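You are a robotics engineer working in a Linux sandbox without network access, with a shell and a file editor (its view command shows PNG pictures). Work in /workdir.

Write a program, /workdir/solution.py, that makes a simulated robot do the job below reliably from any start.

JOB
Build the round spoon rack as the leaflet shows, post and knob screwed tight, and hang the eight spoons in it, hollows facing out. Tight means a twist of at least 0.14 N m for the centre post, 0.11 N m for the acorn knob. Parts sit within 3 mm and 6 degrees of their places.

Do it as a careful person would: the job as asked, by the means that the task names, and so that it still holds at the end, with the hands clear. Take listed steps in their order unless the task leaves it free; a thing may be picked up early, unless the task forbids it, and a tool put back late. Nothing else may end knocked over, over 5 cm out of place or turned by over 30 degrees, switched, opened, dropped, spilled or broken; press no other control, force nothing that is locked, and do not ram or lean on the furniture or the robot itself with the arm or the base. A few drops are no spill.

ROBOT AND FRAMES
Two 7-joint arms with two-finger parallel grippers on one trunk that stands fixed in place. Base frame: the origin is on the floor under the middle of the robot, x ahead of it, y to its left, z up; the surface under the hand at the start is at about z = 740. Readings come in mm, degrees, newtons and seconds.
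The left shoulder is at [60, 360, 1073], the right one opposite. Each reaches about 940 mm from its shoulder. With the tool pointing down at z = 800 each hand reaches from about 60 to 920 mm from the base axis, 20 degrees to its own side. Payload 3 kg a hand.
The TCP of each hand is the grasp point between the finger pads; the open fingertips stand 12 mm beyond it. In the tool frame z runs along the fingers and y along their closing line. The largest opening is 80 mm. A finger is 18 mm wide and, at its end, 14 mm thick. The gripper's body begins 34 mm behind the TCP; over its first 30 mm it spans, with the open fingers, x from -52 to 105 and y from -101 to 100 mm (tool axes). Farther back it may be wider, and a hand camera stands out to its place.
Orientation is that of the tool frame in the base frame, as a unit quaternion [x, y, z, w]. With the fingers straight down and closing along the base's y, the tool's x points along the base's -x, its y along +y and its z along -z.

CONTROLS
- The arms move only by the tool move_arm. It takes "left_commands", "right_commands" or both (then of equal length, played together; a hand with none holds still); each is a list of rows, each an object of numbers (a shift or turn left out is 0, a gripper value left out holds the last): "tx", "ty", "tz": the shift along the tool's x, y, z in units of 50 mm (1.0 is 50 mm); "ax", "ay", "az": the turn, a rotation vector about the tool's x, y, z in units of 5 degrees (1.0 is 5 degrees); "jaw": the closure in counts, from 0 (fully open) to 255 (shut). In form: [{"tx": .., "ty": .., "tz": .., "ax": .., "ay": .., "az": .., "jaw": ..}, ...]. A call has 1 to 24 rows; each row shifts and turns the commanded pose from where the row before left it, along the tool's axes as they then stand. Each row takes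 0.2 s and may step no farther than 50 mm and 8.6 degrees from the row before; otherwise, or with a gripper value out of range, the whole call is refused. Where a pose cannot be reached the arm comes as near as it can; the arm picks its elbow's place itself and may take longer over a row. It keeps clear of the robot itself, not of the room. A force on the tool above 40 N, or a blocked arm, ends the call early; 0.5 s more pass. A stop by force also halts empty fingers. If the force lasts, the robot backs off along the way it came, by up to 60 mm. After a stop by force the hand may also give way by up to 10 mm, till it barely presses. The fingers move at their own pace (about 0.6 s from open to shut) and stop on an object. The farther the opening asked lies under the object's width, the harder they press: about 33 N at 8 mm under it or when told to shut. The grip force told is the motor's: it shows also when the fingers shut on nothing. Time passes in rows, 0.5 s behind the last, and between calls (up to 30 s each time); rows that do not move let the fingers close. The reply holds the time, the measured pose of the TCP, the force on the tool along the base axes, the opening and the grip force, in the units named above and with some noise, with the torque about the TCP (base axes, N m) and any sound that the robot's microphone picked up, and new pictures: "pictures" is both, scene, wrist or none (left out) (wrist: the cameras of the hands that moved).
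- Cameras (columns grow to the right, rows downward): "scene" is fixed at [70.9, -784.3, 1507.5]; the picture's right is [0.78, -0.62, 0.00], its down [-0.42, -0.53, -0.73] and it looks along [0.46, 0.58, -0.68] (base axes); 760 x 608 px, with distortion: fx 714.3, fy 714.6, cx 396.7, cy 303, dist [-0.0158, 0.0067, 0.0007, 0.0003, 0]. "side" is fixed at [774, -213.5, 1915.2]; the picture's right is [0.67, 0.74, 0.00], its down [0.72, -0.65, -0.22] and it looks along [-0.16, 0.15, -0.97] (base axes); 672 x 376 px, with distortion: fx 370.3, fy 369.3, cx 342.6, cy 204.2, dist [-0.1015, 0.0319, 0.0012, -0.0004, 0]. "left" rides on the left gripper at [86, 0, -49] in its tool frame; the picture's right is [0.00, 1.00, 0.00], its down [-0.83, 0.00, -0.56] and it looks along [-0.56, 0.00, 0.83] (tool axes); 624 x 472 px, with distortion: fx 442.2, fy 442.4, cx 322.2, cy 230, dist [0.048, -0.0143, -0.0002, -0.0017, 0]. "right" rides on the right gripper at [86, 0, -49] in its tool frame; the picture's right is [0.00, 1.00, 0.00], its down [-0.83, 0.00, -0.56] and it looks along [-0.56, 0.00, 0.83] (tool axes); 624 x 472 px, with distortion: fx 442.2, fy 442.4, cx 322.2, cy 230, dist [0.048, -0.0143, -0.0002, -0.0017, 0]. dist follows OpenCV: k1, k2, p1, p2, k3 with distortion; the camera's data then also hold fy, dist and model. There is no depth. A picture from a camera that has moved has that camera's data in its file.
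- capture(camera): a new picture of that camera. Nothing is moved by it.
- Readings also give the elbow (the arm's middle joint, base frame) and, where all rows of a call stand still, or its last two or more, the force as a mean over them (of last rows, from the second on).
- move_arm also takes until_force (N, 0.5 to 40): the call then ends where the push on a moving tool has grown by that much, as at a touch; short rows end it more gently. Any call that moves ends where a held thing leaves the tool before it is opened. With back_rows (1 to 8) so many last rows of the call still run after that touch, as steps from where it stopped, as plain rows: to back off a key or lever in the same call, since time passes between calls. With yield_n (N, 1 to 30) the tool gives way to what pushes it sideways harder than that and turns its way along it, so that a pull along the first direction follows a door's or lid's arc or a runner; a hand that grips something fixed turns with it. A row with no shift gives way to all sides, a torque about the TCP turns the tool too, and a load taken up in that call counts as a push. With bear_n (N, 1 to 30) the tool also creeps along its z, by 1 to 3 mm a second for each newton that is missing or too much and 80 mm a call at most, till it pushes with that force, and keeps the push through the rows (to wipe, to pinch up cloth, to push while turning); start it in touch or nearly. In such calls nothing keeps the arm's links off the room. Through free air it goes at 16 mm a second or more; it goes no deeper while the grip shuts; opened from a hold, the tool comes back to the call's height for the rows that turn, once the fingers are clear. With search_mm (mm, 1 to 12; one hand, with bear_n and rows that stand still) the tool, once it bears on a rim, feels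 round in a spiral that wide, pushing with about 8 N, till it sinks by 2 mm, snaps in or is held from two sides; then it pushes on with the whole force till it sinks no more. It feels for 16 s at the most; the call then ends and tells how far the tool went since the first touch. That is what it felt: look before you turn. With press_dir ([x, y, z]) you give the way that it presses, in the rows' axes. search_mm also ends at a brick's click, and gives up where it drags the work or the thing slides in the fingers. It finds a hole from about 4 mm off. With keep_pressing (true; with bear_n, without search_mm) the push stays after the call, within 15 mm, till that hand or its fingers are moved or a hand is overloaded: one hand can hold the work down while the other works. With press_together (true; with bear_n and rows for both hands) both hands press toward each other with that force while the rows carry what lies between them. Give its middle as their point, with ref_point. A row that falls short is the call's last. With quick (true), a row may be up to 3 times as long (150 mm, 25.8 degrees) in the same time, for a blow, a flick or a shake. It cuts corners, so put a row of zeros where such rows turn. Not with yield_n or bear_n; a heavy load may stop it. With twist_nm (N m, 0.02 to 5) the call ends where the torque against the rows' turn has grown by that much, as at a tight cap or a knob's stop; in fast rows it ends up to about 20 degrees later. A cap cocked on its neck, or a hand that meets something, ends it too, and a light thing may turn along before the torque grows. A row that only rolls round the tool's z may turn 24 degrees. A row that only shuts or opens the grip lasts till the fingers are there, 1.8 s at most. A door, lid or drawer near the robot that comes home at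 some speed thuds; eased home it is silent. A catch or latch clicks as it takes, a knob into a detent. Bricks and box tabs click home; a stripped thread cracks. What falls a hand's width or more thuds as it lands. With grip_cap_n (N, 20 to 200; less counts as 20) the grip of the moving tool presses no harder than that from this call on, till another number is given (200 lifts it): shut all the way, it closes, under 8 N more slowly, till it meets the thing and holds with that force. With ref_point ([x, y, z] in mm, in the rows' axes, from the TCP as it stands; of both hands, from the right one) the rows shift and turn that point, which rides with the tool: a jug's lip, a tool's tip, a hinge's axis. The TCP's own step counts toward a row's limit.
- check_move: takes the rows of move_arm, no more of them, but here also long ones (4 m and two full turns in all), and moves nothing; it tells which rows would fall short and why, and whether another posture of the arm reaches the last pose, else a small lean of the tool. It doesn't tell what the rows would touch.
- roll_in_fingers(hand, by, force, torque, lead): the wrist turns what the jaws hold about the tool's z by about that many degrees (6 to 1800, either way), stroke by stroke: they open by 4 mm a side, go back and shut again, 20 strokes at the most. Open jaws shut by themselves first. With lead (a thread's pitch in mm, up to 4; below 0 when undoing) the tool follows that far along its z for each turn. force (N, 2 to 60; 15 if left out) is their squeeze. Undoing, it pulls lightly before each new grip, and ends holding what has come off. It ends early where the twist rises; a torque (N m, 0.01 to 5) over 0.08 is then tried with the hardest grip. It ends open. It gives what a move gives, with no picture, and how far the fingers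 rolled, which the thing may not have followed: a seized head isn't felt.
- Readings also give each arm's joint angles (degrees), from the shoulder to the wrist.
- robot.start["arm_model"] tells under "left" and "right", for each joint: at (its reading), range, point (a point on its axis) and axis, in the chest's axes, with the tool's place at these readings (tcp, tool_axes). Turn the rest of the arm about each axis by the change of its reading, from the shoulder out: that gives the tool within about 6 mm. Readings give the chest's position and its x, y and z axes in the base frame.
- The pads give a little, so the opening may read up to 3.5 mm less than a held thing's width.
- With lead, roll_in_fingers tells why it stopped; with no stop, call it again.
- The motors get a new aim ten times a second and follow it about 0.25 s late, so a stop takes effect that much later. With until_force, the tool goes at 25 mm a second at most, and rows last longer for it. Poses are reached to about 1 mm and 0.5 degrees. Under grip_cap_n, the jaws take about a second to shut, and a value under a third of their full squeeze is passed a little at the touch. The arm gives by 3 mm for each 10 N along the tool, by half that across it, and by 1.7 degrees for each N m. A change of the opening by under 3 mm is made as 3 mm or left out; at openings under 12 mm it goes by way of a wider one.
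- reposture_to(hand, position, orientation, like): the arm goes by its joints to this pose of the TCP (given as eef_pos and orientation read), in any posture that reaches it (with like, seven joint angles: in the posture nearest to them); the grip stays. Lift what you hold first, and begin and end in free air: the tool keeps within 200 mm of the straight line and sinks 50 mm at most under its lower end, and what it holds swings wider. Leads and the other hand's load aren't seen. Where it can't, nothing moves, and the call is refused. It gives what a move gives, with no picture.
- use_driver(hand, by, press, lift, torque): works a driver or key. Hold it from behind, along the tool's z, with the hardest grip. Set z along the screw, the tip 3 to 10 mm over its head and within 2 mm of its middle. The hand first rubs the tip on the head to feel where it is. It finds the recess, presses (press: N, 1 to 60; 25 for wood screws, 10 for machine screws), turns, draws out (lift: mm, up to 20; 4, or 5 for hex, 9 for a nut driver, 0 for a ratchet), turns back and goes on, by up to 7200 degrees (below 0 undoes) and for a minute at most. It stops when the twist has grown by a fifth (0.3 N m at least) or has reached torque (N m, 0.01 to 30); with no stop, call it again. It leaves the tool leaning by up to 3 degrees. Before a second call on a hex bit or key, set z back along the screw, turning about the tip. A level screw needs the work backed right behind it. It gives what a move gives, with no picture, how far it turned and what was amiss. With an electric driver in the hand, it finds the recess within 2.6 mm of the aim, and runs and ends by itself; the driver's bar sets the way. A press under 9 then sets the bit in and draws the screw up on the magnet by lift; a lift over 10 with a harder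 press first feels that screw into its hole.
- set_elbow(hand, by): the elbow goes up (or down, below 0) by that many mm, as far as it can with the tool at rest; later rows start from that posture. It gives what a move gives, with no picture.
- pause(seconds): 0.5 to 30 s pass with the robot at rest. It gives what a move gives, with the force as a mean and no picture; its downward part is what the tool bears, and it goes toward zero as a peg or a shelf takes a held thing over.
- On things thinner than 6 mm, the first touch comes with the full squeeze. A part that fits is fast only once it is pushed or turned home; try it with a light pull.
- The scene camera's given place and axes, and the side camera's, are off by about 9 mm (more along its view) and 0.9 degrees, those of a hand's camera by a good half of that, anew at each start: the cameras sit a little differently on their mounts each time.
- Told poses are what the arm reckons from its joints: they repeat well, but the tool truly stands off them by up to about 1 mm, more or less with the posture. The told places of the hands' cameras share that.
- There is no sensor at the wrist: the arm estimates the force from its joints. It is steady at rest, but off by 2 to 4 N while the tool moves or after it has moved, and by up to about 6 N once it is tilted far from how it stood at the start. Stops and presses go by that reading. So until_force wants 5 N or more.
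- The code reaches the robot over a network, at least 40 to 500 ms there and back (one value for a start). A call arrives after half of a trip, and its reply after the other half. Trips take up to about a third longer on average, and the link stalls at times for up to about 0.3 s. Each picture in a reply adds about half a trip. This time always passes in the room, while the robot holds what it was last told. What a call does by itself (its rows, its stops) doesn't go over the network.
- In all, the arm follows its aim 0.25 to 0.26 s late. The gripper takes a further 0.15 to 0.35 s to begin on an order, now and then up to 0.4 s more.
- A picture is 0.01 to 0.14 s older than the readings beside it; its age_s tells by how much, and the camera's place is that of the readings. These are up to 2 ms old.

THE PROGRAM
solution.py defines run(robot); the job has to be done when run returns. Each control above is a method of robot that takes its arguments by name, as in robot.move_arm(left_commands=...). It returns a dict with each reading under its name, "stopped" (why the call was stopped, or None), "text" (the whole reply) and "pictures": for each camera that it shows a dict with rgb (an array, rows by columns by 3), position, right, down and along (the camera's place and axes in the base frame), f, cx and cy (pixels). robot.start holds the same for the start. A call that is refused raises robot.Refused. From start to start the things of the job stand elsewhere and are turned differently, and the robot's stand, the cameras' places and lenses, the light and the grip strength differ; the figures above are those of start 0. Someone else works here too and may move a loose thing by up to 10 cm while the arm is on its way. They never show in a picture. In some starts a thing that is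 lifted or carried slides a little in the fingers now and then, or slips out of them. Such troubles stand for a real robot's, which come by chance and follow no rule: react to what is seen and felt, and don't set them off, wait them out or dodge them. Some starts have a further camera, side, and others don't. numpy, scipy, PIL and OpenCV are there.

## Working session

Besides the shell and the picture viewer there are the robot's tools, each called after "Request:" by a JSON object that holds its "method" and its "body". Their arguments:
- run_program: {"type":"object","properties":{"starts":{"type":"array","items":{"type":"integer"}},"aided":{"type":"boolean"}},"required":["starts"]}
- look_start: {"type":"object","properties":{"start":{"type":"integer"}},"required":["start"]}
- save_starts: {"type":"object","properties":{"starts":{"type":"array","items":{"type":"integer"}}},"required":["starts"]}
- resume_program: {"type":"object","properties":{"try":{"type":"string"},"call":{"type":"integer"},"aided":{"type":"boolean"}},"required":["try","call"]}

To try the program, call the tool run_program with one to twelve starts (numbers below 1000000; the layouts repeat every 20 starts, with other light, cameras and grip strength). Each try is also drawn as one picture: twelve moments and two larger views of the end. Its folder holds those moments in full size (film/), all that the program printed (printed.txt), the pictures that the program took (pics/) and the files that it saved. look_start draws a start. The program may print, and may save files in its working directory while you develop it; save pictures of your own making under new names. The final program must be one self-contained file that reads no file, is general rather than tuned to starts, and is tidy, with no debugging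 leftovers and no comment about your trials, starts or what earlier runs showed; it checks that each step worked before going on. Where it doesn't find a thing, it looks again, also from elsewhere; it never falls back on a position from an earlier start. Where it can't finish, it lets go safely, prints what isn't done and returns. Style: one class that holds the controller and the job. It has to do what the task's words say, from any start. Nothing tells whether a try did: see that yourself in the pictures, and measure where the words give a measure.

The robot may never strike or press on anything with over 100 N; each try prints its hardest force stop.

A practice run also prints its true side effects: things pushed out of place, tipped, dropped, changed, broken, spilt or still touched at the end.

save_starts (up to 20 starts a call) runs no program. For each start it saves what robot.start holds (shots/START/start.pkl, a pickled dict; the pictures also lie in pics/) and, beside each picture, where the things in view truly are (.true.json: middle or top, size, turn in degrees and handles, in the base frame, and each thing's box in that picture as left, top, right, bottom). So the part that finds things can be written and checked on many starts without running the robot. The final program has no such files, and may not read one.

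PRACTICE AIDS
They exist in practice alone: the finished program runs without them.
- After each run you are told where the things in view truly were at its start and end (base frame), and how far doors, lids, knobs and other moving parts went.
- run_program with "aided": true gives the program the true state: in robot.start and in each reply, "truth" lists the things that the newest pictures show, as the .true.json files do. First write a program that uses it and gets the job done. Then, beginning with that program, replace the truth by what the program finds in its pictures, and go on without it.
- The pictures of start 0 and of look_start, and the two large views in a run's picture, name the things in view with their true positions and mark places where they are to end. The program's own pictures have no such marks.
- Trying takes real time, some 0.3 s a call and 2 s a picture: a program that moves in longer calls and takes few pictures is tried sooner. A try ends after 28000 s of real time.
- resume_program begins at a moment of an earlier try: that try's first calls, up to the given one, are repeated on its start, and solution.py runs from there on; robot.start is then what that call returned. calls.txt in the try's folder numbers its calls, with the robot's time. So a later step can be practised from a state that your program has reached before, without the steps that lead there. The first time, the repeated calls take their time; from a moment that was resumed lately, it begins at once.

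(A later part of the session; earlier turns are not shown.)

Request:
{"method": "run_program", "body": {"starts": [204,205,206,207,208,209,210,211,217,220,216,222]}}

```text
start 204: the program ran to its end; ended at 1948 s after 1176 calls; force stops 0; side effects: none; picture: runs/064_start204/film.png
truly, at the start (base frame, mm): spoon rack foot middle [597.0, -12.0, 819.0], turned 65.0 degrees; large spoon wheel middle [636.0, -330.0, 753.0], turned -89.0 degrees; small crown wheel middle [434.0, -450.0, 751.0], turned -78.0 degrees; boxwood spindle middle [401.0, -143.0, 784.0], turned -102.0 degrees; boxwood spindle middle [393.0, -184.0, 784.0], turned -102.0 degrees; boxwood spindle middle [384.0, -225.0, 784.0], turned -102.0 degrees; boxwood spindle middle [376.0, -266.0, 784.0], turned -102.0 degrees; boxwood spindle middle [444.0, -152.0, 784.0], turned -102.0 degrees; boxwood spindle middle [436.0, -193.0, 784.0], turned -102.0 degrees; boxwood spindle middle [428.0, -234.0, 784.0], turned -102.0 degrees; boxwood spindle middle [419.0, -275.0, 784.0], turned -102.0 degrees; boxwood spoon middle [443.0, 309.0, 756.0], turned -90.0 degrees; boxwood spoon middle [443.0, 251.0, 756.0], turned -90.0 degrees; boxwood spoon middle [443.0, 193.0, 756.0], turned -90.0 degrees; boxwood spoon middle [443.0, 135.0, 756.0], turned -90.0 degrees; boxwood spoon middle [660.0, 299.0, 756.0], turned -89.0 degrees
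truly, at the end (base frame, mm): spoon rack foot middle [612.0, 0.0, 819.0], turned 132.0 degrees; large spoon wheel middle [613.0, 1.0, 878.0], turned 6.0 degrees; small crown wheel middle [612.0, 1.0, 944.0], turned 51.0 degrees; boxwood spindle middle [636.0, -43.0, 905.0], turned -14.0 degrees; boxwood spindle middle [627.0, 49.0, 905.0], turned -44.0 degrees; boxwood spindle middle [660.0, -13.0, 905.0], turned 38.0 degrees; boxwood spindle middle [656.0, 25.0, 905.0], turned 120.0 degrees; boxwood spindle middle [589.0, 45.0, 905.0], turned 156.0 degrees; boxwood spindle middle [564.0, 15.0, 905.0], turned -172.0 degrees; boxwood spindle middle [568.0, -23.0, 905.0], turned -158.0 degrees; boxwood spindle middle [598.0, -47.0, 905.0], turned -23.0 degrees; boxwood spoon middle [674.0, -50.0, 863.0], turned 51.0 degrees; boxwood spoon middle [692.0, 9.0, 863.0], turned 95.0 degrees; boxwood spoon middle [604.0, 80.0, 863.0], turned -175.0 degrees; boxwood spoon middle [551.0, 51.0, 863.0], turned -129.0 degrees; boxwood spoon middle [621.0, -78.0, 863.0], turned 6.0 degrees
Trouble: the wheel is not where it was.
Trouble: the spindle slipped out of the right hand.
The rack is built and its eight spoons hang in it.

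start 205: the program ran to its end; ended at 1847 s after 1079 calls; force stops 0; side effects: none; picture: runs/064_start205/film.png
truly, at the start (base frame, mm): spoon rack foot middle [580.0, -60.0, 819.0], turned -173.0 degrees; large spoon wheel middle [613.0, -296.0, 753.0], turned 87.0 degrees; small crown wheel middle [418.0, -485.0, 751.0], turned -79.0 degrees; boxwood spindle middle [418.0, -191.0, 784.0], turned -92.0 degrees; boxwood spindle middle [417.0, -233.0, 784.0], turned -92.0 degrees; boxwood spindle middle [415.0, -275.0, 784.0], turned -92.0 degrees; boxwood spindle middle [414.0, -317.0, 784.0], turned -92.0 degrees; boxwood spindle middle [462.0, -193.0, 784.0], turned -92.0 degrees; boxwood spindle middle [461.0, -235.0, 784.0], turned -92.0 degrees; boxwood spindle middle [459.0, -277.0, 784.0], turned -92.0 degrees; boxwood spindle middle [458.0, -319.0, 784.0], turned -92.0 degrees; boxwood spoon middle [461.0, 232.0, 756.0], turned -91.0 degrees; boxwood spoon middle [460.0, 174.0, 756.0], turned -91.0 degrees; boxwood spoon middle [459.0, 116.0, 756.0], turned -91.0 degrees; boxwood spoon middle [457.0, 58.0, 756.0], turned -91.0 degrees; boxwood spoon middle [646.0, 302.0, 756.0], turned -90.0 degrees
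truly, at the end (base frame, mm): spoon rack foot middle [581.0, -55.0, 819.0], turned 165.0 degrees; large spoon wheel middle [581.0, -55.0, 878.0], turned 100.0 degrees; small crown wheel middle [581.0, -55.0, 944.0], turned 10.0 degrees; boxwood spindle middle [570.0, -103.0, 905.0], turned -34.0 degrees; boxwood spindle middle [608.0, -97.0, 905.0], turned 50.0 degrees; boxwood spindle middle [630.0, -65.0, 905.0], turned 55.0 degrees; boxwood spindle middle [623.0, -28.0, 905.0], turned 102.0 degrees; boxwood spindle middle [592.0, -6.0, 905.0], turned 145.0 degrees; boxwood spindle middle [555.0, -12.0, 905.0], turned 163.0 degrees; boxwood spindle middle [539.0, -81.0, 905.0], turned -44.0 degrees; boxwood spindle middle [532.0, -44.0, 905.0], turned -78.0 degrees; boxwood spoon middle [660.0, -40.0, 863.0], turned 100.0 degrees; boxwood spoon middle [503.0, -68.0, 863.0], turned -80.0 degrees; boxwood spoon middle [516.0, -9.0, 863.0], turned -125.0 degrees; boxwood spoon middle [595.0, -133.0, 863.0], turned 10.0 degrees; boxwood spoon middle [646.0, -101.0, 863.0], turned 54.0 degrees
The rack is built and its eight spoons hang in it.

start 206: the program ran to its end; ended at 1830 s after 1065 calls; force stops 0; side effects: none; picture: runs/064_start206/film.png
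truly, at the start (base frame, mm): spoon rack foot middle [553.0, -174.0, 819.0], turned 5.0 degrees; large spoon wheel middle [642.0, -373.0, 753.0], turned -87.0 degrees; small crown wheel middle [472.0, -562.0, 751.0], turned -87.0 degrees; boxwood spindle middle [371.0, -187.0, 784.0], turned -91.0 degrees; boxwood spindle middle [371.0, -229.0, 784.0], turned -91.0 degrees; boxwood spindle middle [370.0, -271.0, 784.0], turned -91.0 degrees; boxwood spindle middle [369.0, -313.0, 784.0], turned -91.0 degrees; boxwood spindle middle [415.0, -187.0, 784.0], turned -91.0 degrees; boxwood spindle middle [415.0, -229.0, 784.0], turned -91.0 degrees; boxwood spindle middle [414.0, -271.0, 784.0], turned -91.0 degrees; boxwood spindle middle [413.0, -313.0, 784.0], turned -91.0 degrees; boxwood spoon middle [465.0, 276.0, 756.0], turned -92.0 degrees; boxwood spoon middle [463.0, 218.0, 756.0], turned -92.0 degrees; boxwood spoon middle [461.0, 160.0, 756.0], turned -92.0 degrees; boxwood spoon middle [460.0, 102.0, 756.0], turned -92.0 degrees; boxwood spoon middle [650.0, 262.0, 756.0], turned -95.0 degrees
truly, at the end (base frame, mm): spoon rack foot middle [560.0, -175.0, 819.0], turned 85.0 degrees; large spoon wheel middle [560.0, -175.0, 878.0], turned 9.0 degrees; small crown wheel middle [560.0, -176.0, 944.0], turned 99.0 degrees; boxwood spindle middle [586.0, -219.0, 905.0], turned 44.0 degrees; boxwood spindle middle [608.0, -187.0, 905.0], turned 92.0 degrees; boxwood spindle middle [603.0, -150.0, 905.0], turned 60.0 degrees; boxwood spindle middle [572.0, -127.0, 905.0], turned -161.0 degrees; boxwood spindle middle [534.0, -133.0, 905.0], turned -128.0 degrees; boxwood spindle middle [511.0, -164.0, 905.0], turned -116.0 degrees; boxwood spindle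 middle [517.0, -202.0, 905.0], turned -104.0 degrees; boxwood spindle middle [548.0, -224.0, 905.0], turned -20.0 degrees; boxwood spoon middle [481.0, -187.0, 863.0], turned -81.0 degrees; boxwood spoon middle [572.0, -255.0, 863.0], turned 8.0 degrees; boxwood spoon middle [639.0, -163.0, 863.0], turned 100.0 degrees; boxwood spoon middle [548.0, -96.0, 863.0], turned -172.0 degrees; boxwood spoon middle [512.0, -240.0, 863.0], turned -37.0 degrees
Trouble: the left hand missed the knob.
Trouble: the knob is not where it was.
The rack is built and its eight spoons hang in it.

start 207: the program ran to its end; ended at 1917 s after 1141 calls; force stops 0; side effects: none; picture: runs/064_start207/film.png
truly, at the start (base frame, mm): spoon rack foot middle [554.0, 41.0, 819.0], turned 16.0 degrees; large spoon wheel middle [658.0, -277.0, 753.0], turned 6.0 degrees; small crown wheel middle [449.0, -402.0, 751.0], turned 92.0 degrees; boxwood spindle middle [428.0, -133.0, 784.0], turned -87.0 degrees; boxwood spindle middle [430.0, -175.0, 784.0], turned -87.0 degrees; boxwood spindle middle [432.0, -217.0, 784.0], turned -87.0 degrees; boxwood spindle middle [435.0, -259.0, 784.0], turned -87.0 degrees; boxwood spindle middle [472.0, -131.0, 784.0], turned -87.0 degrees; boxwood spindle middle [474.0, -173.0, 784.0], turned -87.0 degrees; boxwood spindle middle [476.0, -214.0, 784.0], turned -87.0 degrees; boxwood spindle middle [479.0, -256.0, 784.0], turned -87.0 degrees; boxwood spoon middle [390.0, 379.0, 756.0], turned -87.0 degrees; boxwood spoon middle [393.0, 321.0, 756.0], turned -87.0 degrees; boxwood spoon middle [396.0, 263.0, 756.0], turned -87.0 degrees; boxwood spoon middle [399.0, 205.0, 756.0], turned -87.0 degrees; boxwood spoon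 middle [567.0, 368.0, 756.0], turned -87.0 degrees
truly, at the end (base frame, mm): spoon rack foot middle [554.0, 51.0, 819.0], turned 82.0 degrees; large spoon wheel middle [553.0, 51.0, 878.0], turned 99.0 degrees; small crown wheel middle [553.0, 50.0, 944.0], turned -81.0 degrees; boxwood spindle middle [565.0, 99.0, 905.0], turned 146.0 degrees; boxwood spindle middle [596.0, 77.0, 905.0], turned 126.0 degrees; boxwood spindle middle [542.0, 2.0, 905.0], turned -73.0 degrees; boxwood spindle middle [511.0, 24.0, 905.0], turned -76.0 degrees; boxwood spindle middle [504.0, 62.0, 905.0], turned -117.0 degrees; boxwood spindle middle [527.0, 93.0, 905.0], turned -123.0 degrees; boxwood spoon middle [506.0, -15.0, 863.0], turned -36.0 degrees; boxwood spoon middle [618.0, 3.0, 863.0], turned 54.0 degrees; boxwood spoon middle [633.0, 63.0, 863.0], turned 99.0 degrees; boxwood spoon middle [488.0, 98.0, 863.0], turned -127.0 degrees; boxwood spoon middle [566.0, -29.0, 863.0], turned 9.0 degrees; boxwood spoon middle [600.0, 116.0, 863.0], turned 144.0 degrees; boxwood spoon middle [540.0, 130.0, 863.0], turned -172.0 degrees
Trouble: the post is not where it was.
Trouble: the crown slipped out of the right hand.
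The rack is built and its eight spoons hang in it.

start 208: the program ran to its end; ended at 1723 s after 1063 calls; force stops 0; side effects: none; picture: runs/064_start208/film.png
truly, at the start (base frame, mm): spoon rack foot middle [622.0, -39.0, 819.0], turned -109.0 degrees; large spoon wheel middle [609.0, -308.0, 753.0], turned -89.0 degrees; small crown wheel middle [467.0, -556.0, 751.0], turned -28.0 degrees; boxwood spindle middle [404.0, -218.0, 784.0], turned -88.0 degrees; boxwood spindle middle [406.0, -260.0, 784.0], turned -88.0 degrees; boxwood spindle middle [407.0, -302.0, 784.0], turned -88.0 degrees; boxwood spindle middle [408.0, -344.0, 784.0], turned -88.0 degrees; boxwood spindle middle [448.0, -216.0, 784.0], turned -88.0 degrees; boxwood spindle middle [450.0, -258.0, 784.0], turned -88.0 degrees; boxwood spindle middle [451.0, -300.0, 784.0], turned -88.0 degrees; boxwood spindle middle [452.0, -342.0, 784.0], turned -88.0 degrees; boxwood spoon middle [435.0, 267.0, 756.0], turned -82.0 degrees; boxwood spoon middle [443.0, 210.0, 756.0], turned -82.0 degrees; boxwood spoon middle [452.0, 152.0, 756.0], turned -82.0 degrees; boxwood spoon middle [460.0, 95.0, 756.0], turned -82.0 degrees; boxwood spoon middle [703.0, 292.0, 756.0], turned -105.0 degrees
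truly, at the end (base frame, mm): spoon rack foot middle [630.0, -31.0, 819.0], turned -83.0 degrees; large spoon wheel middle [631.0, -31.0, 878.0], turned -37.0 degrees; small crown wheel middle [630.0, -31.0, 944.0], turned 98.0 degrees; boxwood spoon middle [642.0, -110.0, 863.0], turned 7.0 degrees; boxwood spoon middle [679.0, 33.0, 863.0], turned 143.0 degrees; boxwood spoon middle [619.0, 48.0, 863.0], turned -172.0 degrees; boxwood spoon middle [567.0, 17.0, 863.0], turned -127.0 degrees; boxwood spoon middle [583.0, -95.0, 863.0], turned -37.0 degrees; boxwood spoon middle [694.0, -79.0, 863.0], turned 53.0 degrees; boxwood spoon middle [710.0, -20.0, 863.0], turned 97.0 degrees; boxwood spoon middle [552.0, -42.0, 863.0], turned -82.0 degrees
The rack is built and its eight spoons hang in it.

start 209: the program ran to its end; ended at 1746 s after 994 calls; force stops 0; side effects: none; picture: runs/064_start209/film.png
truly, at the start (base frame, mm): spoon rack foot middle [565.0, -205.0, 819.0], turned -170.0 degrees; large spoon wheel middle [570.0, -456.0, 753.0], turned -85.0 degrees; small crown wheel middle [380.0, -566.0, 751.0], turned -86.0 degrees; boxwood spindle middle [352.0, -329.0, 784.0], turned -80.0 degrees; boxwood spindle middle [359.0, -370.0, 784.0], turned -80.0 degrees; boxwood spindle middle [367.0, -412.0, 784.0], turned -80.0 degrees; boxwood spindle middle [374.0, -453.0, 784.0], turned -80.0 degrees; boxwood spindle middle [396.0, -321.0, 784.0], turned -80.0 degrees; boxwood spindle middle [403.0, -363.0, 784.0], turned -80.0 degrees; boxwood spindle middle [410.0, -404.0, 784.0], turned -80.0 degrees; boxwood spindle middle [417.0, -446.0, 784.0], turned -80.0 degrees; boxwood spoon middle [413.0, 228.0, 756.0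], turned -96.0 degrees; boxwood spoon middle [407.0, 170.0, 756.0], turned -96.0 degrees; boxwood spoon middle [401.0, 112.0, 756.0], turned -96.0 degrees; boxwood spoon middle [394.0, 55.0, 756.0], turned -96.0 degrees; boxwood spoon middle [618.0, 180.0, 756.0], turned -97.0 degrees
truly, at the end (base frame, mm): spoon rack foot middle [562.0, -202.0, 819.0], turned -142.0 degrees; large spoon wheel middle [562.0, -201.0, 878.0], turned -36.0 degrees; small crown wheel middle [562.0, -201.0, 944.0], turned 9.0 degrees; boxwood spindle middle [605.0, -175.0, 905.0], turned -13.0 degrees; boxwood spindle middle [611.0, -212.0, 905.0], turned 67.0 degrees; boxwood spindle middle [588.0, -243.0, 905.0], turned 22.0 degrees; boxwood spindle middle [550.0, -250.0, 905.0], turned 64.0 degrees; boxwood spindle middle [520.0, -227.0, 905.0], turned -74.0 degrees; boxwood spindle middle [514.0, -189.0, 905.0], turned -75.0 degrees; boxwood spindle middle [536.0, -158.0, 905.0], turned -163.0 degrees; boxwood spindle middle [574.0, -152.0, 905.0], turned -159.0 degrees; boxwood spoon middle [483.0, -214.0, 863.0], turned -81.0 degrees; boxwood spoon middle [575.0, -280.0, 863.0], turned 9.0 degrees; boxwood spoon middle [610.0, -136.0, 863.0], turned 144.0 degrees; boxwood spoon middle [550.0, -122.0, 863.0], turned -171.0 degrees; boxwood spoon middle [515.0, -266.0, 863.0], turned -36.0 degrees
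The rack is built and its eight spoons hang in it.

start 210: the program ran to its end; ended at 1655 s after 1040 calls; force stops 0; side effects: none; picture: runs/064_start210/film.png
truly, at the start (base frame, mm): spoon rack foot middle [616.0, -17.0, 819.0], turned -25.0 degrees; large spoon wheel middle [596.0, -239.0, 753.0], turned -167.0 degrees; small crown wheel middle [462.0, -543.0, 751.0], turned 151.0 degrees; boxwood spindle middle [370.0, -240.0, 784.0], turned -89.0 degrees; boxwood spindle middle [371.0, -282.0, 784.0], turned -89.0 degrees; boxwood spindle middle [372.0, -324.0, 784.0], turned -89.0 degrees; boxwood spindle middle [372.0, -366.0, 784.0], turned -89.0 degrees; boxwood spindle middle [414.0, -239.0, 784.0], turned -89.0 degrees; boxwood spindle middle [415.0, -281.0, 784.0], turned -89.0 degrees; boxwood spindle middle [416.0, -323.0, 784.0], turned -89.0 degrees; boxwood spindle middle [416.0, -365.0, 784.0], turned -89.0 degrees; boxwood spoon middle [441.0, 344.0, 756.0], turned -83.0 degrees; boxwood spoon middle [448.0, 286.0, 756.0], turned -83.0 degrees; boxwood spoon middle [456.0, 229.0, 756.0], turned -83.0 degrees; boxwood spoon middle [463.0, 171.0, 756.0], turned -83.0 degrees; boxwood spoon middle [647.0, 293.0, 756.0], turned -93.0 degrees
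truly, at the end (base frame, mm): spoon rack foot middle [612.0, -3.0, 819.0], turned -46.0 degrees; large spoon wheel middle [613.0, -3.0, 878.0], turned -168.0 degrees; small crown wheel middle [612.0, -3.0, 944.0], turned -123.0 degrees; boxwood spindle middle [662.0, -12.0, 905.0], turned 101.0 degrees; boxwood spindle middle [641.0, -44.0, 905.0], turned -31.0 degrees; boxwood spindle middle [603.0, -52.0, 905.0], turned 11.0 degrees; boxwood spindle middle [571.0, -31.0, 905.0], turned -48.0 degrees; boxwood spindle middle [563.0, 6.0, 905.0], turned -164.0 degrees; boxwood spindle middle [654.0, 26.0, 905.0], turned 148.0 degrees; boxwood spoon middle [680.0, -47.0, 863.0], turned 57.0 degrees; boxwood spoon middle [692.0, 14.0, 863.0], turned 103.0 degrees; boxwood spoon middle [546.0, 40.0, 863.0], turned -123.0 degrees; boxwood spoon middle [534.0, -20.0, 863.0], turned -78.0 degrees; boxwood spoon middle [656.0, 65.0, 863.0], turned 147.0 degrees; boxwood spoon middle [596.0, 76.0, 863.0], turned -168.0 degrees; boxwood spoon middle [569.0, -70.0, 863.0], turned -33.0 degrees
The rack is built and its eight spoons hang in it.

start 211: the program ran to its end; ended at 1740 s after 1026 calls; force stops 0; side effects: none; picture: runs/064_start211/film.png
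truly, at the start (base frame, mm): spoon rack foot middle [676.0, -11.0, 819.0], turned 88.0 degrees; large spoon wheel middle [655.0, -270.0, 753.0], turned -80.0 degrees; small crown wheel middle [605.0, -562.0, 751.0], turned 82.0 degrees; boxwood spindle middle [430.0, -198.0, 784.0], turned -94.0 degrees; boxwood spindle middle [427.0, -240.0, 784.0], turned -94.0 degrees; boxwood spindle middle [424.0, -282.0, 784.0], turned -94.0 degrees; boxwood spindle middle [421.0, -323.0, 784.0], turned -94.0 degrees; boxwood spindle middle [473.0, -201.0, 784.0], turned -94.0 degrees; boxwood spindle middle [471.0, -243.0, 784.0], turned -94.0 degrees; boxwood spindle middle [468.0, -285.0, 784.0], turned -94.0 degrees; boxwood spindle middle [465.0, -326.0, 784.0], turned -94.0 degrees; boxwood spoon middle [480.0, 324.0, 756.0], turned -89.0 degrees; boxwood spoon middle [481.0, 266.0, 756.0], turned -89.0 degrees; boxwood spoon middle [482.0, 208.0, 756.0], turned -89.0 degrees; boxwood spoon middle [483.0, 150.0, 756.0], turned -89.0 degrees; boxwood spoon middle [658.0, 341.0, 756.0], turned -88.0 degrees
truly, at the end (base frame, mm): spoon rack foot middle [676.0, -8.0, 819.0], turned 61.0 degrees; large spoon wheel middle [675.0, -8.0, 878.0], turned -86.0 degrees; small crown wheel middle [676.0, -7.0, 944.0], turned 138.0 degrees; boxwood spindle middle [631.0, -29.0, 905.0], turned -50.0 degrees; boxwood spindle middle [698.0, -52.0, 905.0], turned 41.0 degrees; boxwood spindle middle [723.0, -23.0, 905.0], turned 47.0 degrees; boxwood spindle middle [721.0, 15.0, 905.0], turned 134.0 degrees; boxwood spindle middle [692.0, 40.0, 906.0], turned 136.0 degrees; boxwood spindle middle [654.0, 38.0, 905.0], turned 164.0 degrees; boxwood spindle middle [628.0,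 9.0, 906.0], turned -92.0 degrees; boxwood spoon middle [735.0, -61.0, 863.0], turned 49.0 degrees; boxwood spoon middle [755.0, -2.0, 863.0], turned 94.0 degrees; boxwood spoon middle [671.0, 73.0, 863.0], turned -176.0 degrees; boxwood spoon middle [616.0, 45.0, 863.0], turned -132.0 degrees; boxwood spoon middle [681.0, -87.0, 863.0], turned 4.0 degrees; boxwood spoon middle [729.0, 53.0, 863.0], turned 138.0 degrees
The rack is built and its eight spoons hang in it.

start 217: the program ran to its end; ended at 1560 s after 978 calls; force stops 0; side effects: none; picture: runs/064_start217/film.png
truly, at the start (base frame, mm): spoon rack foot middle [488.0, -76.0, 819.0], turned -55.0 degrees; large spoon wheel middle [508.0, -294.0, 753.0], turned -89.0 degrees; small crown wheel middle [390.0, -575.0, 751.0], turned 147.0 degrees; boxwood spindle middle [281.0, -176.0, 784.0], turned -94.0 degrees; boxwood spindle middle [278.0, -218.0, 784.0], turned -94.0 degrees; boxwood spindle middle [275.0, -259.0, 784.0], turned -94.0 degrees; boxwood spindle middle [271.0, -301.0, 784.0], turned -94.0 degrees; boxwood spindle middle [325.0, -179.0, 784.0], turned -94.0 degrees; boxwood spindle middle [322.0, -221.0, 784.0], turned -94.0 degrees; boxwood spindle middle [319.0, -263.0, 784.0], turned -94.0 degrees; boxwood spindle middle [315.0, -305.0, 784.0], turned -94.0 degrees; boxwood spoon middle [327.0, 311.0, 756.0], turned -86.0 degrees; boxwood spoon middle [331.0, 253.0, 756.0], turned -86.0 degrees; boxwood spoon middle [335.0, 195.0, 756.0], turned -86.0 degrees; boxwood spoon middle [339.0, 137.0, 756.0], turned -86.0 degrees; boxwood spoon middle [528.0, 262.0, 756.0], turned -91.0 degrees
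truly, at the end (base frame, mm): spoon rack foot middle [490.0, -61.0, 819.0], turned 19.0 degrees; large spoon wheel middle [491.0, -61.0, 878.0], turned 2.0 degrees; small crown wheel middle [490.0, -61.0, 944.0], turned -43.0 degrees; boxwood spindle middle [511.0, -106.0, 905.0], turned -124.0 degrees; boxwood spindle middle [537.0, -78.0, 906.0], turned 161.0 degrees; boxwood spindle middle [536.0, -40.0, 905.0], turned -19.0 degrees; boxwood spindle middle [507.0, -14.0, 905.0], turned 28.0 degrees; boxwood spindle middle [469.0, -15.0, 905.0], turned 150.0 degrees; boxwood spindle middle [443.0, -44.0, 905.0], turned 179.0 degrees; boxwood spindle middle [445.0, -82.0, 905.0], turned 147.0 degrees; boxwood spindle middle [473.0, -108.0, 905.0], turned -169.0 degrees; boxwood spoon middle [436.0, -119.0, 863.0], turned -43.0 degrees; boxwood spoon middle [549.0, -115.0, 863.0], turned 48.0 degrees; boxwood spoon middle [545.0, -1.0, 863.0], turned 137.0 degrees; boxwood spoon middle [432.0, -6.0, 863.0], turned -133.0 degrees; boxwood spoon middle [493.0, -141.0, 863.0], turned 2.0 degrees
The rack is built and its eight spoons hang in it.

start 220: the program ran to its end; ended at 1773 s after 1009 calls; force stops 0; side effects: none; picture: runs/064_start220/film.png
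truly, at the start (base frame, mm): spoon rack foot middle [692.0, -95.0, 819.0], turned 74.0 degrees; large spoon wheel middle [703.0, -312.0, 753.0], turned -96.0 degrees; small crown wheel middle [563.0, -565.0, 751.0], turned 16.0 degrees; boxwood spindle middle [498.0, -210.0, 784.0], turned -99.0 degrees; boxwood spindle middle [491.0, -252.0, 784.0], turned -99.0 degrees; boxwood spindle middle [484.0, -293.0, 784.0], turned -99.0 degrees; boxwood spindle middle [478.0, -335.0, 784.0], turned -99.0 degrees; boxwood spindle middle [541.0, -218.0, 784.0], turned -99.0 degrees; boxwood spindle middle [535.0, -259.0, 784.0], turned -99.0 degrees; boxwood spindle middle [528.0, -300.0, 784.0], turned -99.0 degrees; boxwood spindle middle [521.0, -342.0, 784.0], turned -99.0 degrees; boxwood spoon middle [529.0, 280.0, 756.0], turned -81.0 degrees; boxwood spoon middle [538.0, 223.0, 756.0], turned -81.0 degrees; boxwood spoon middle [547.0, 165.0, 756.0], turned -81.0 degrees; boxwood spoon middle [555.0, 108.0, 756.0], turned -81.0 degrees; boxwood spoon middle [853.0, 296.0, 756.0], turned -127.0 degrees
truly, at the end (base frame, mm): spoon rack foot middle [697.0, -91.0, 819.0], turned 98.0 degrees; large spoon wheel middle [698.0, -91.0, 878.0], turned -85.0 degrees; small crown wheel middle [697.0, -91.0, 944.0], turned 139.0 degrees; boxwood spindle middle [682.0, -138.0, 905.0], turned 8.0 degrees; boxwood spindle middle [720.0, -136.0, 905.0], turned 39.0 degrees; boxwood spindle middle [745.0, -106.0, 905.0], turned 86.0 degrees; boxwood spindle middle [742.0, -68.0, 905.0], turned 86.0 degrees; boxwood spindle middle [713.0, -43.0, 905.0], turned 131.0 degrees; boxwood spindle middle [675.0, -46.0, 905.0], turned 177.0 degrees; boxwood spindle middle [650.0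, -75.0, 905.0], turned -170.0 degrees; boxwood spindle middle [653.0, -113.0, 905.0], turned -53.0 degrees; boxwood spoon middle [704.0, -171.0, 863.0], turned 5.0 degrees; boxwood spoon middle [778.0, -85.0, 863.0], turned 95.0 degrees; boxwood spoon middle [691.0, -11.0, 863.0], turned -176.0 degrees; boxwood spoon middle [637.0, -39.0, 863.0], turned -131.0 degrees; boxwood spoon middle [618.0, -98.0, 863.0], turned -85.0 degrees
The rack is built and its eight spoons hang in it.

start 216: the program ran to its end; ended at 2013 s after 1049 calls; force stops 0; side effects: none; picture: runs/064_start216/film.png
truly, at the start (base frame, mm): spoon rack foot middle [559.0, -119.0, 819.0], turned 158.0 degrees; large spoon wheel middle [555.0, -365.0, 753.0], turned -99.0 degrees; small crown wheel middle [385.0, -637.0, 751.0], turned -14.0 degrees; boxwood spindle middle [328.0, -301.0, 784.0], turned -79.0 degrees; boxwood spindle middle [336.0, -342.0, 784.0], turned -79.0 degrees; boxwood spindle middle [344.0, -383.0, 784.0], turned -79.0 degrees; boxwood spindle middle [352.0, -425.0, 784.0], turned -79.0 degrees; boxwood spindle middle [372.0, -293.0, 784.0], turned -79.0 degrees; boxwood spindle middle [380.0, -334.0, 784.0], turned -79.0 degrees; boxwood spindle middle [387.0, -375.0, 784.0], turned -79.0 degrees; boxwood spindle middle [395.0, -416.0, 784.0], turned -79.0 degrees; boxwood spoon middle [406.0, 240.0, 756.0], turned -93.0 degrees; boxwood spoon middle [403.0, 182.0, 756.0], turned -93.0 degrees; boxwood spoon middle [400.0, 124.0, 756.0], turned -93.0 degrees; boxwood spoon middle [397.0, 66.0, 756.0], turned -93.0 degrees; boxwood spoon middle [596.0, 222.0, 756.0], turned -95.0 degrees
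truly, at the end (base frame, mm): spoon rack foot middle [559.0, -114.0, 819.0], turned 178.0 degrees; large spoon wheel middle [559.0, -114.0, 878.0], turned -84.0 degrees; small crown wheel middle [558.0, -114.0, 944.0], turned 96.0 degrees; boxwood spindle middle [603.0, -90.0, 905.0], turned -12.0 degrees; boxwood spindle middle [607.0, -129.0, 905.0], turned -61.0 degrees; boxwood spindle middle [582.0, -158.0, 905.0], turned -180.0 degrees; boxwood spindle middle [544.0, -162.0, 905.0], turned 58.0 degrees; boxwood spindle middle [511.0, -100.0, 905.0], turned -164.0 degrees; boxwood spindle middle [535.0, -70.0, 905.0], turned 151.0 degrees; boxwood spindle middle [573.0, -66.0, 905.0], turned -163.0 degrees; boxwood spoon middle [567.0, -194.0, 863.0], turned 5.0 degrees; boxwood spoon middle [622.0, -165.0, 863.0], turned 50.0 degrees; boxwood spoon middle [639.0, -105.0, 863.0], turned 96.0 degrees; boxwood spoon middle [497.0, -63.0, 863.0], turned -129.0 degrees; boxwood spoon middle [509.0, -176.0, 863.0], turned -40.0 degrees; boxwood spoon middle [609.0, -52.0, 863.0], turned 141.0 degrees
Trouble: the wheel is not where it was.
The rack is built and its eight spoons hang in it.

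start 222: the program ran to its end; ended at 1644 s after 984 calls; force stops 0; side effects: none; picture: runs/064_start222/film.png
truly, at the start (base frame, mm): spoon rack foot middle [483.0, -97.0, 819.0], turned 68.0 degrees; large spoon wheel middle [519.0, -311.0, 753.0], turned -90.0 degrees; small crown wheel middle [459.0, -504.0, 751.0], turned -105.0 degrees; boxwood spindle middle [320.0, -229.0, 784.0], turned -81.0 degrees; boxwood spindle middle [327.0, -271.0, 784.0], turned -81.0 degrees; boxwood spindle middle [333.0, -312.0, 784.0], turned -81.0 degrees; boxwood spindle middle [340.0, -354.0, 784.0], turned -81.0 degrees; boxwood spindle middle [364.0, -222.0, 784.0], turned -81.0 degrees; boxwood spindle middle [370.0, -264.0, 784.0], turned -81.0 degrees; boxwood spindle middle [377.0, -305.0, 784.0], turned -81.0 degrees; boxwood spindle middle [383.0, -347.0, 784.0], turned -81.0 degrees; boxwood spoon middle [367.0, 341.0, 756.0], turned -102.0 degrees; boxwood spoon middle [355.0, 285.0, 756.0], turned -102.0 degrees; boxwood spoon middle [343.0, 228.0, 756.0], turned -102.0 degrees; boxwood spoon middle [331.0, 171.0, 756.0], turned -102.0 degrees; boxwood spoon middle [584.0, 326.0, 756.0], turned -88.0 degrees
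truly, at the end (base frame, mm): spoon rack foot middle [480.0, -97.0, 819.0], turned 89.0 degrees; large spoon wheel middle [480.0, -97.0, 878.0], turned -35.0 degrees; small crown wheel middle [480.0, -97.0, 944.0], turned 10.0 degrees; boxwood spindle middle [523.0, -70.0, 905.0], turned -11.0 degrees; boxwood spindle middle [529.0, -108.0, 905.0], turned 178.0 degrees; boxwood spindle middle [507.0, -139.0, 905.0], turned -119.0 degrees; boxwood spindle middle [469.0, -145.0, 905.0], turned -148.0 degrees; boxwood spindle middle [438.0, -124.0, 905.0], turned -103.0 degrees; boxwood spindle middle [431.0, -86.0, 905.0], turned -160.0 degrees; boxwood spindle middle [454.0, -54.0, 905.0], turned 168.0 degrees; boxwood spindle middle [491.0, -48.0, 905.0], turned -131.0 degrees; boxwood spoon middle [401.0, -111.0, 863.0], turned -79.0 degrees; boxwood spoon middle [493.0, -176.0, 863.0], turned 10.0 degrees; boxwood spoon middle [559.0, -83.0, 863.0], turned 100.0 degrees; boxwood spoon middle [467.0, -18.0, 863.0], turned -170.0 degrees; boxwood spoon middle [434.0, -162.0, 863.0], turned -35.0 degrees
Trouble: the post is not where it was.
The rack is built and its eight spoons hang in it.
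```

```bash
cd /workdir && cp solution.py old/solution_064.py && cp -r src old/src_064 && ls runs/064_start204 runs/064_start204/film && ls runs/064_start204/pics | tail -8 && cat endv.py
```

```text
runs/064_start204:
calls.txt
film
film.png
pics
printed.txt
solution.py

runs/064_start204/film:
00_0s.png
01_71s.png
02_121s.png
03_192s.png
04_300s.png
05_470s.png
06_647s.png
07_891s.png
08_1097s.png
09_1355s.png
10_1587s.png
11_1948s.png
960_right.json
960_right.png
966_left.json
966_left.png
977_left.json
977_left.png
992_right.json
992_right.png
import sys,glob,json,numpy as np,cv2,pickle,re
from PIL import Image
ims=[]
for run in sys.argv[1:]:
  for d in sorted(glob.glob(f'/workdir/runs/{run}*')):
    f=sorted(glob.glob(d+'/film/*.png'))[-1]; im=np.array(Image.open(f).convert('RGB'))
    c=json.load(open(glob.glob(d+'/pics/000_scene.json')[0]))
    st=pickle.load(open(max(glob.glob(d+'/ck*.pkl'),key=lambda f:int(re.findall(r'ck(\d+)',f)[0])),'rb'))
    if st['rack'] is None: continue
    l=(st['rack'][0]-c['position'])@np.array([c['right'],c['down'],c['along']]).T; k=im.shape[1]/Image.open(d+'/pics/000_scene.png').size[0]
    u,v=k*(c['f']*l[:2]/l[2]+[c['cx'],c['cy']]); r=k*c['f']*150/l[2]
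    M=np.array([[160/r,0,160-160/r*u],[0,160/r,170-160/r*v]]); o=cv2.warpAffine(im,M,(320,330),flags=cv2.INTER_CUBIC); o=np.uint8(255*(o/255)**.7)
    cv2.putText(o,d.split('start')[1],(4,16),0,.6,(255,255,0),2); ims.append(o)
cols=min(4,len(ims)); ims+=[ims[0]*0]*(-len(ims)%cols)
Image.fromarray(np.vstack([np.hstack(ims[i:i+cols]) for i in range(0,len(ims),cols)])).save('/workdir/v/a.png')
```

View /workdir/runs/064_start204/film.png

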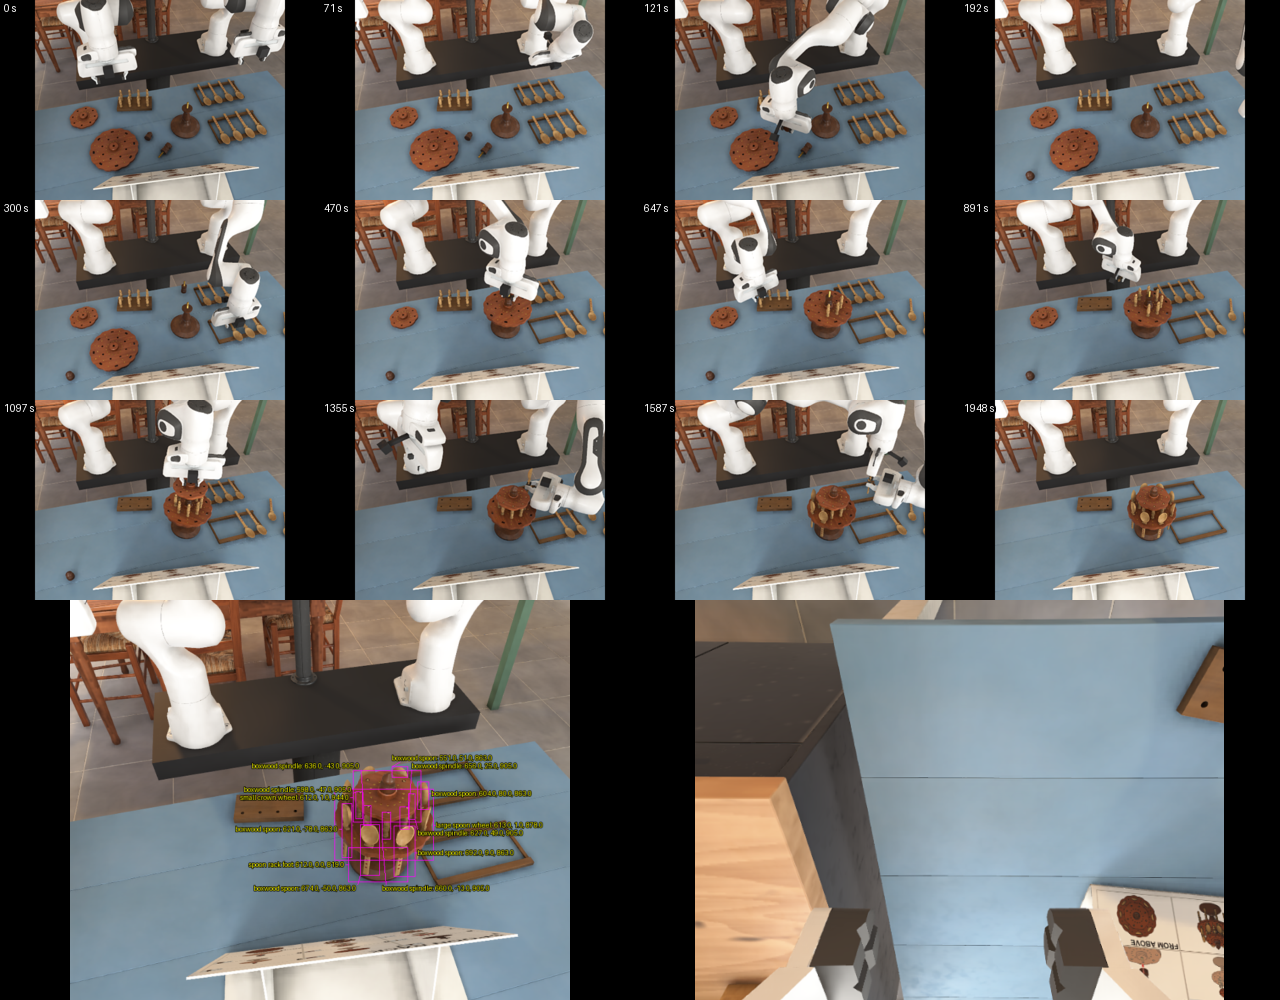

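```bash
cd /workdir && python3 - <<'E'
import glob,numpy as np,cv2
from PIL import Image
ims=[]
for d in sorted(glob.glob('runs/064_*')):
    f=sorted(glob.glob(d+'/film/*.png'))[-1]; im=np.array(Image.open(f).convert('RGB'))
    print(d,im.shape)
    h,w=im.shape[:2]
    im=im[int(h*.25):int(h*.9),int(w*.2):int(w*.95)]
    im=cv2.resize(im,(500,346),interpolation=cv2.INTER_CUBIC); im=np.uint8(255*(im/255)**.75)
    cv2.putText(im,d.split('start')[1],(4,20),0,.7,(255,255,0),2); ims.append(im)
Image.fromarray(np.vstack([np.hstack(ims[i:i+3]) for i in range(0,12,3)])).save('v/a.png')
import re
ims=[]
for d in sorted(glob.glob('runs/064_*')):
    f=max(glob.glob(d+'/pics/*_right.png'),key=lambda f:int(re.findall(r'(\d+)_right',f)[0]))
    im=np.array(Image.open(f).convert('RGB')); im=cv2.resize(im,(468,354),interpolation=cv2.INTER_AREA); im=np.uint8(255*(im/255)**.75)
    cv2.putText(im,d.split('start')[1],(4,20),0,.7,(255,255,0),2); ims.append(im)
Image.fromarray(np.vstack([np.hstack(ims[i:i+3]) for i in range(0,12,3)])).save('v/b.png')
E
```

```text
runs/064_start204 (400, 640, 3)
runs/064_start205 (400, 640, 3)
runs/064_start206 (400, 640, 3)
runs/064_start207 (400, 640, 3)
runs/064_start208 (400, 640, 3)
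runs/064_start209 (400, 640, 3)
runs/064_start210 (400, 640, 3)
runs/064_start211 (400, 640, 3)
runs/064_start216 (400, 640, 3)
runs/064_start217 (400, 640, 3)
runs/064_start220 (400, 640, 3)
runs/064_start222 (400, 640, 3)
```

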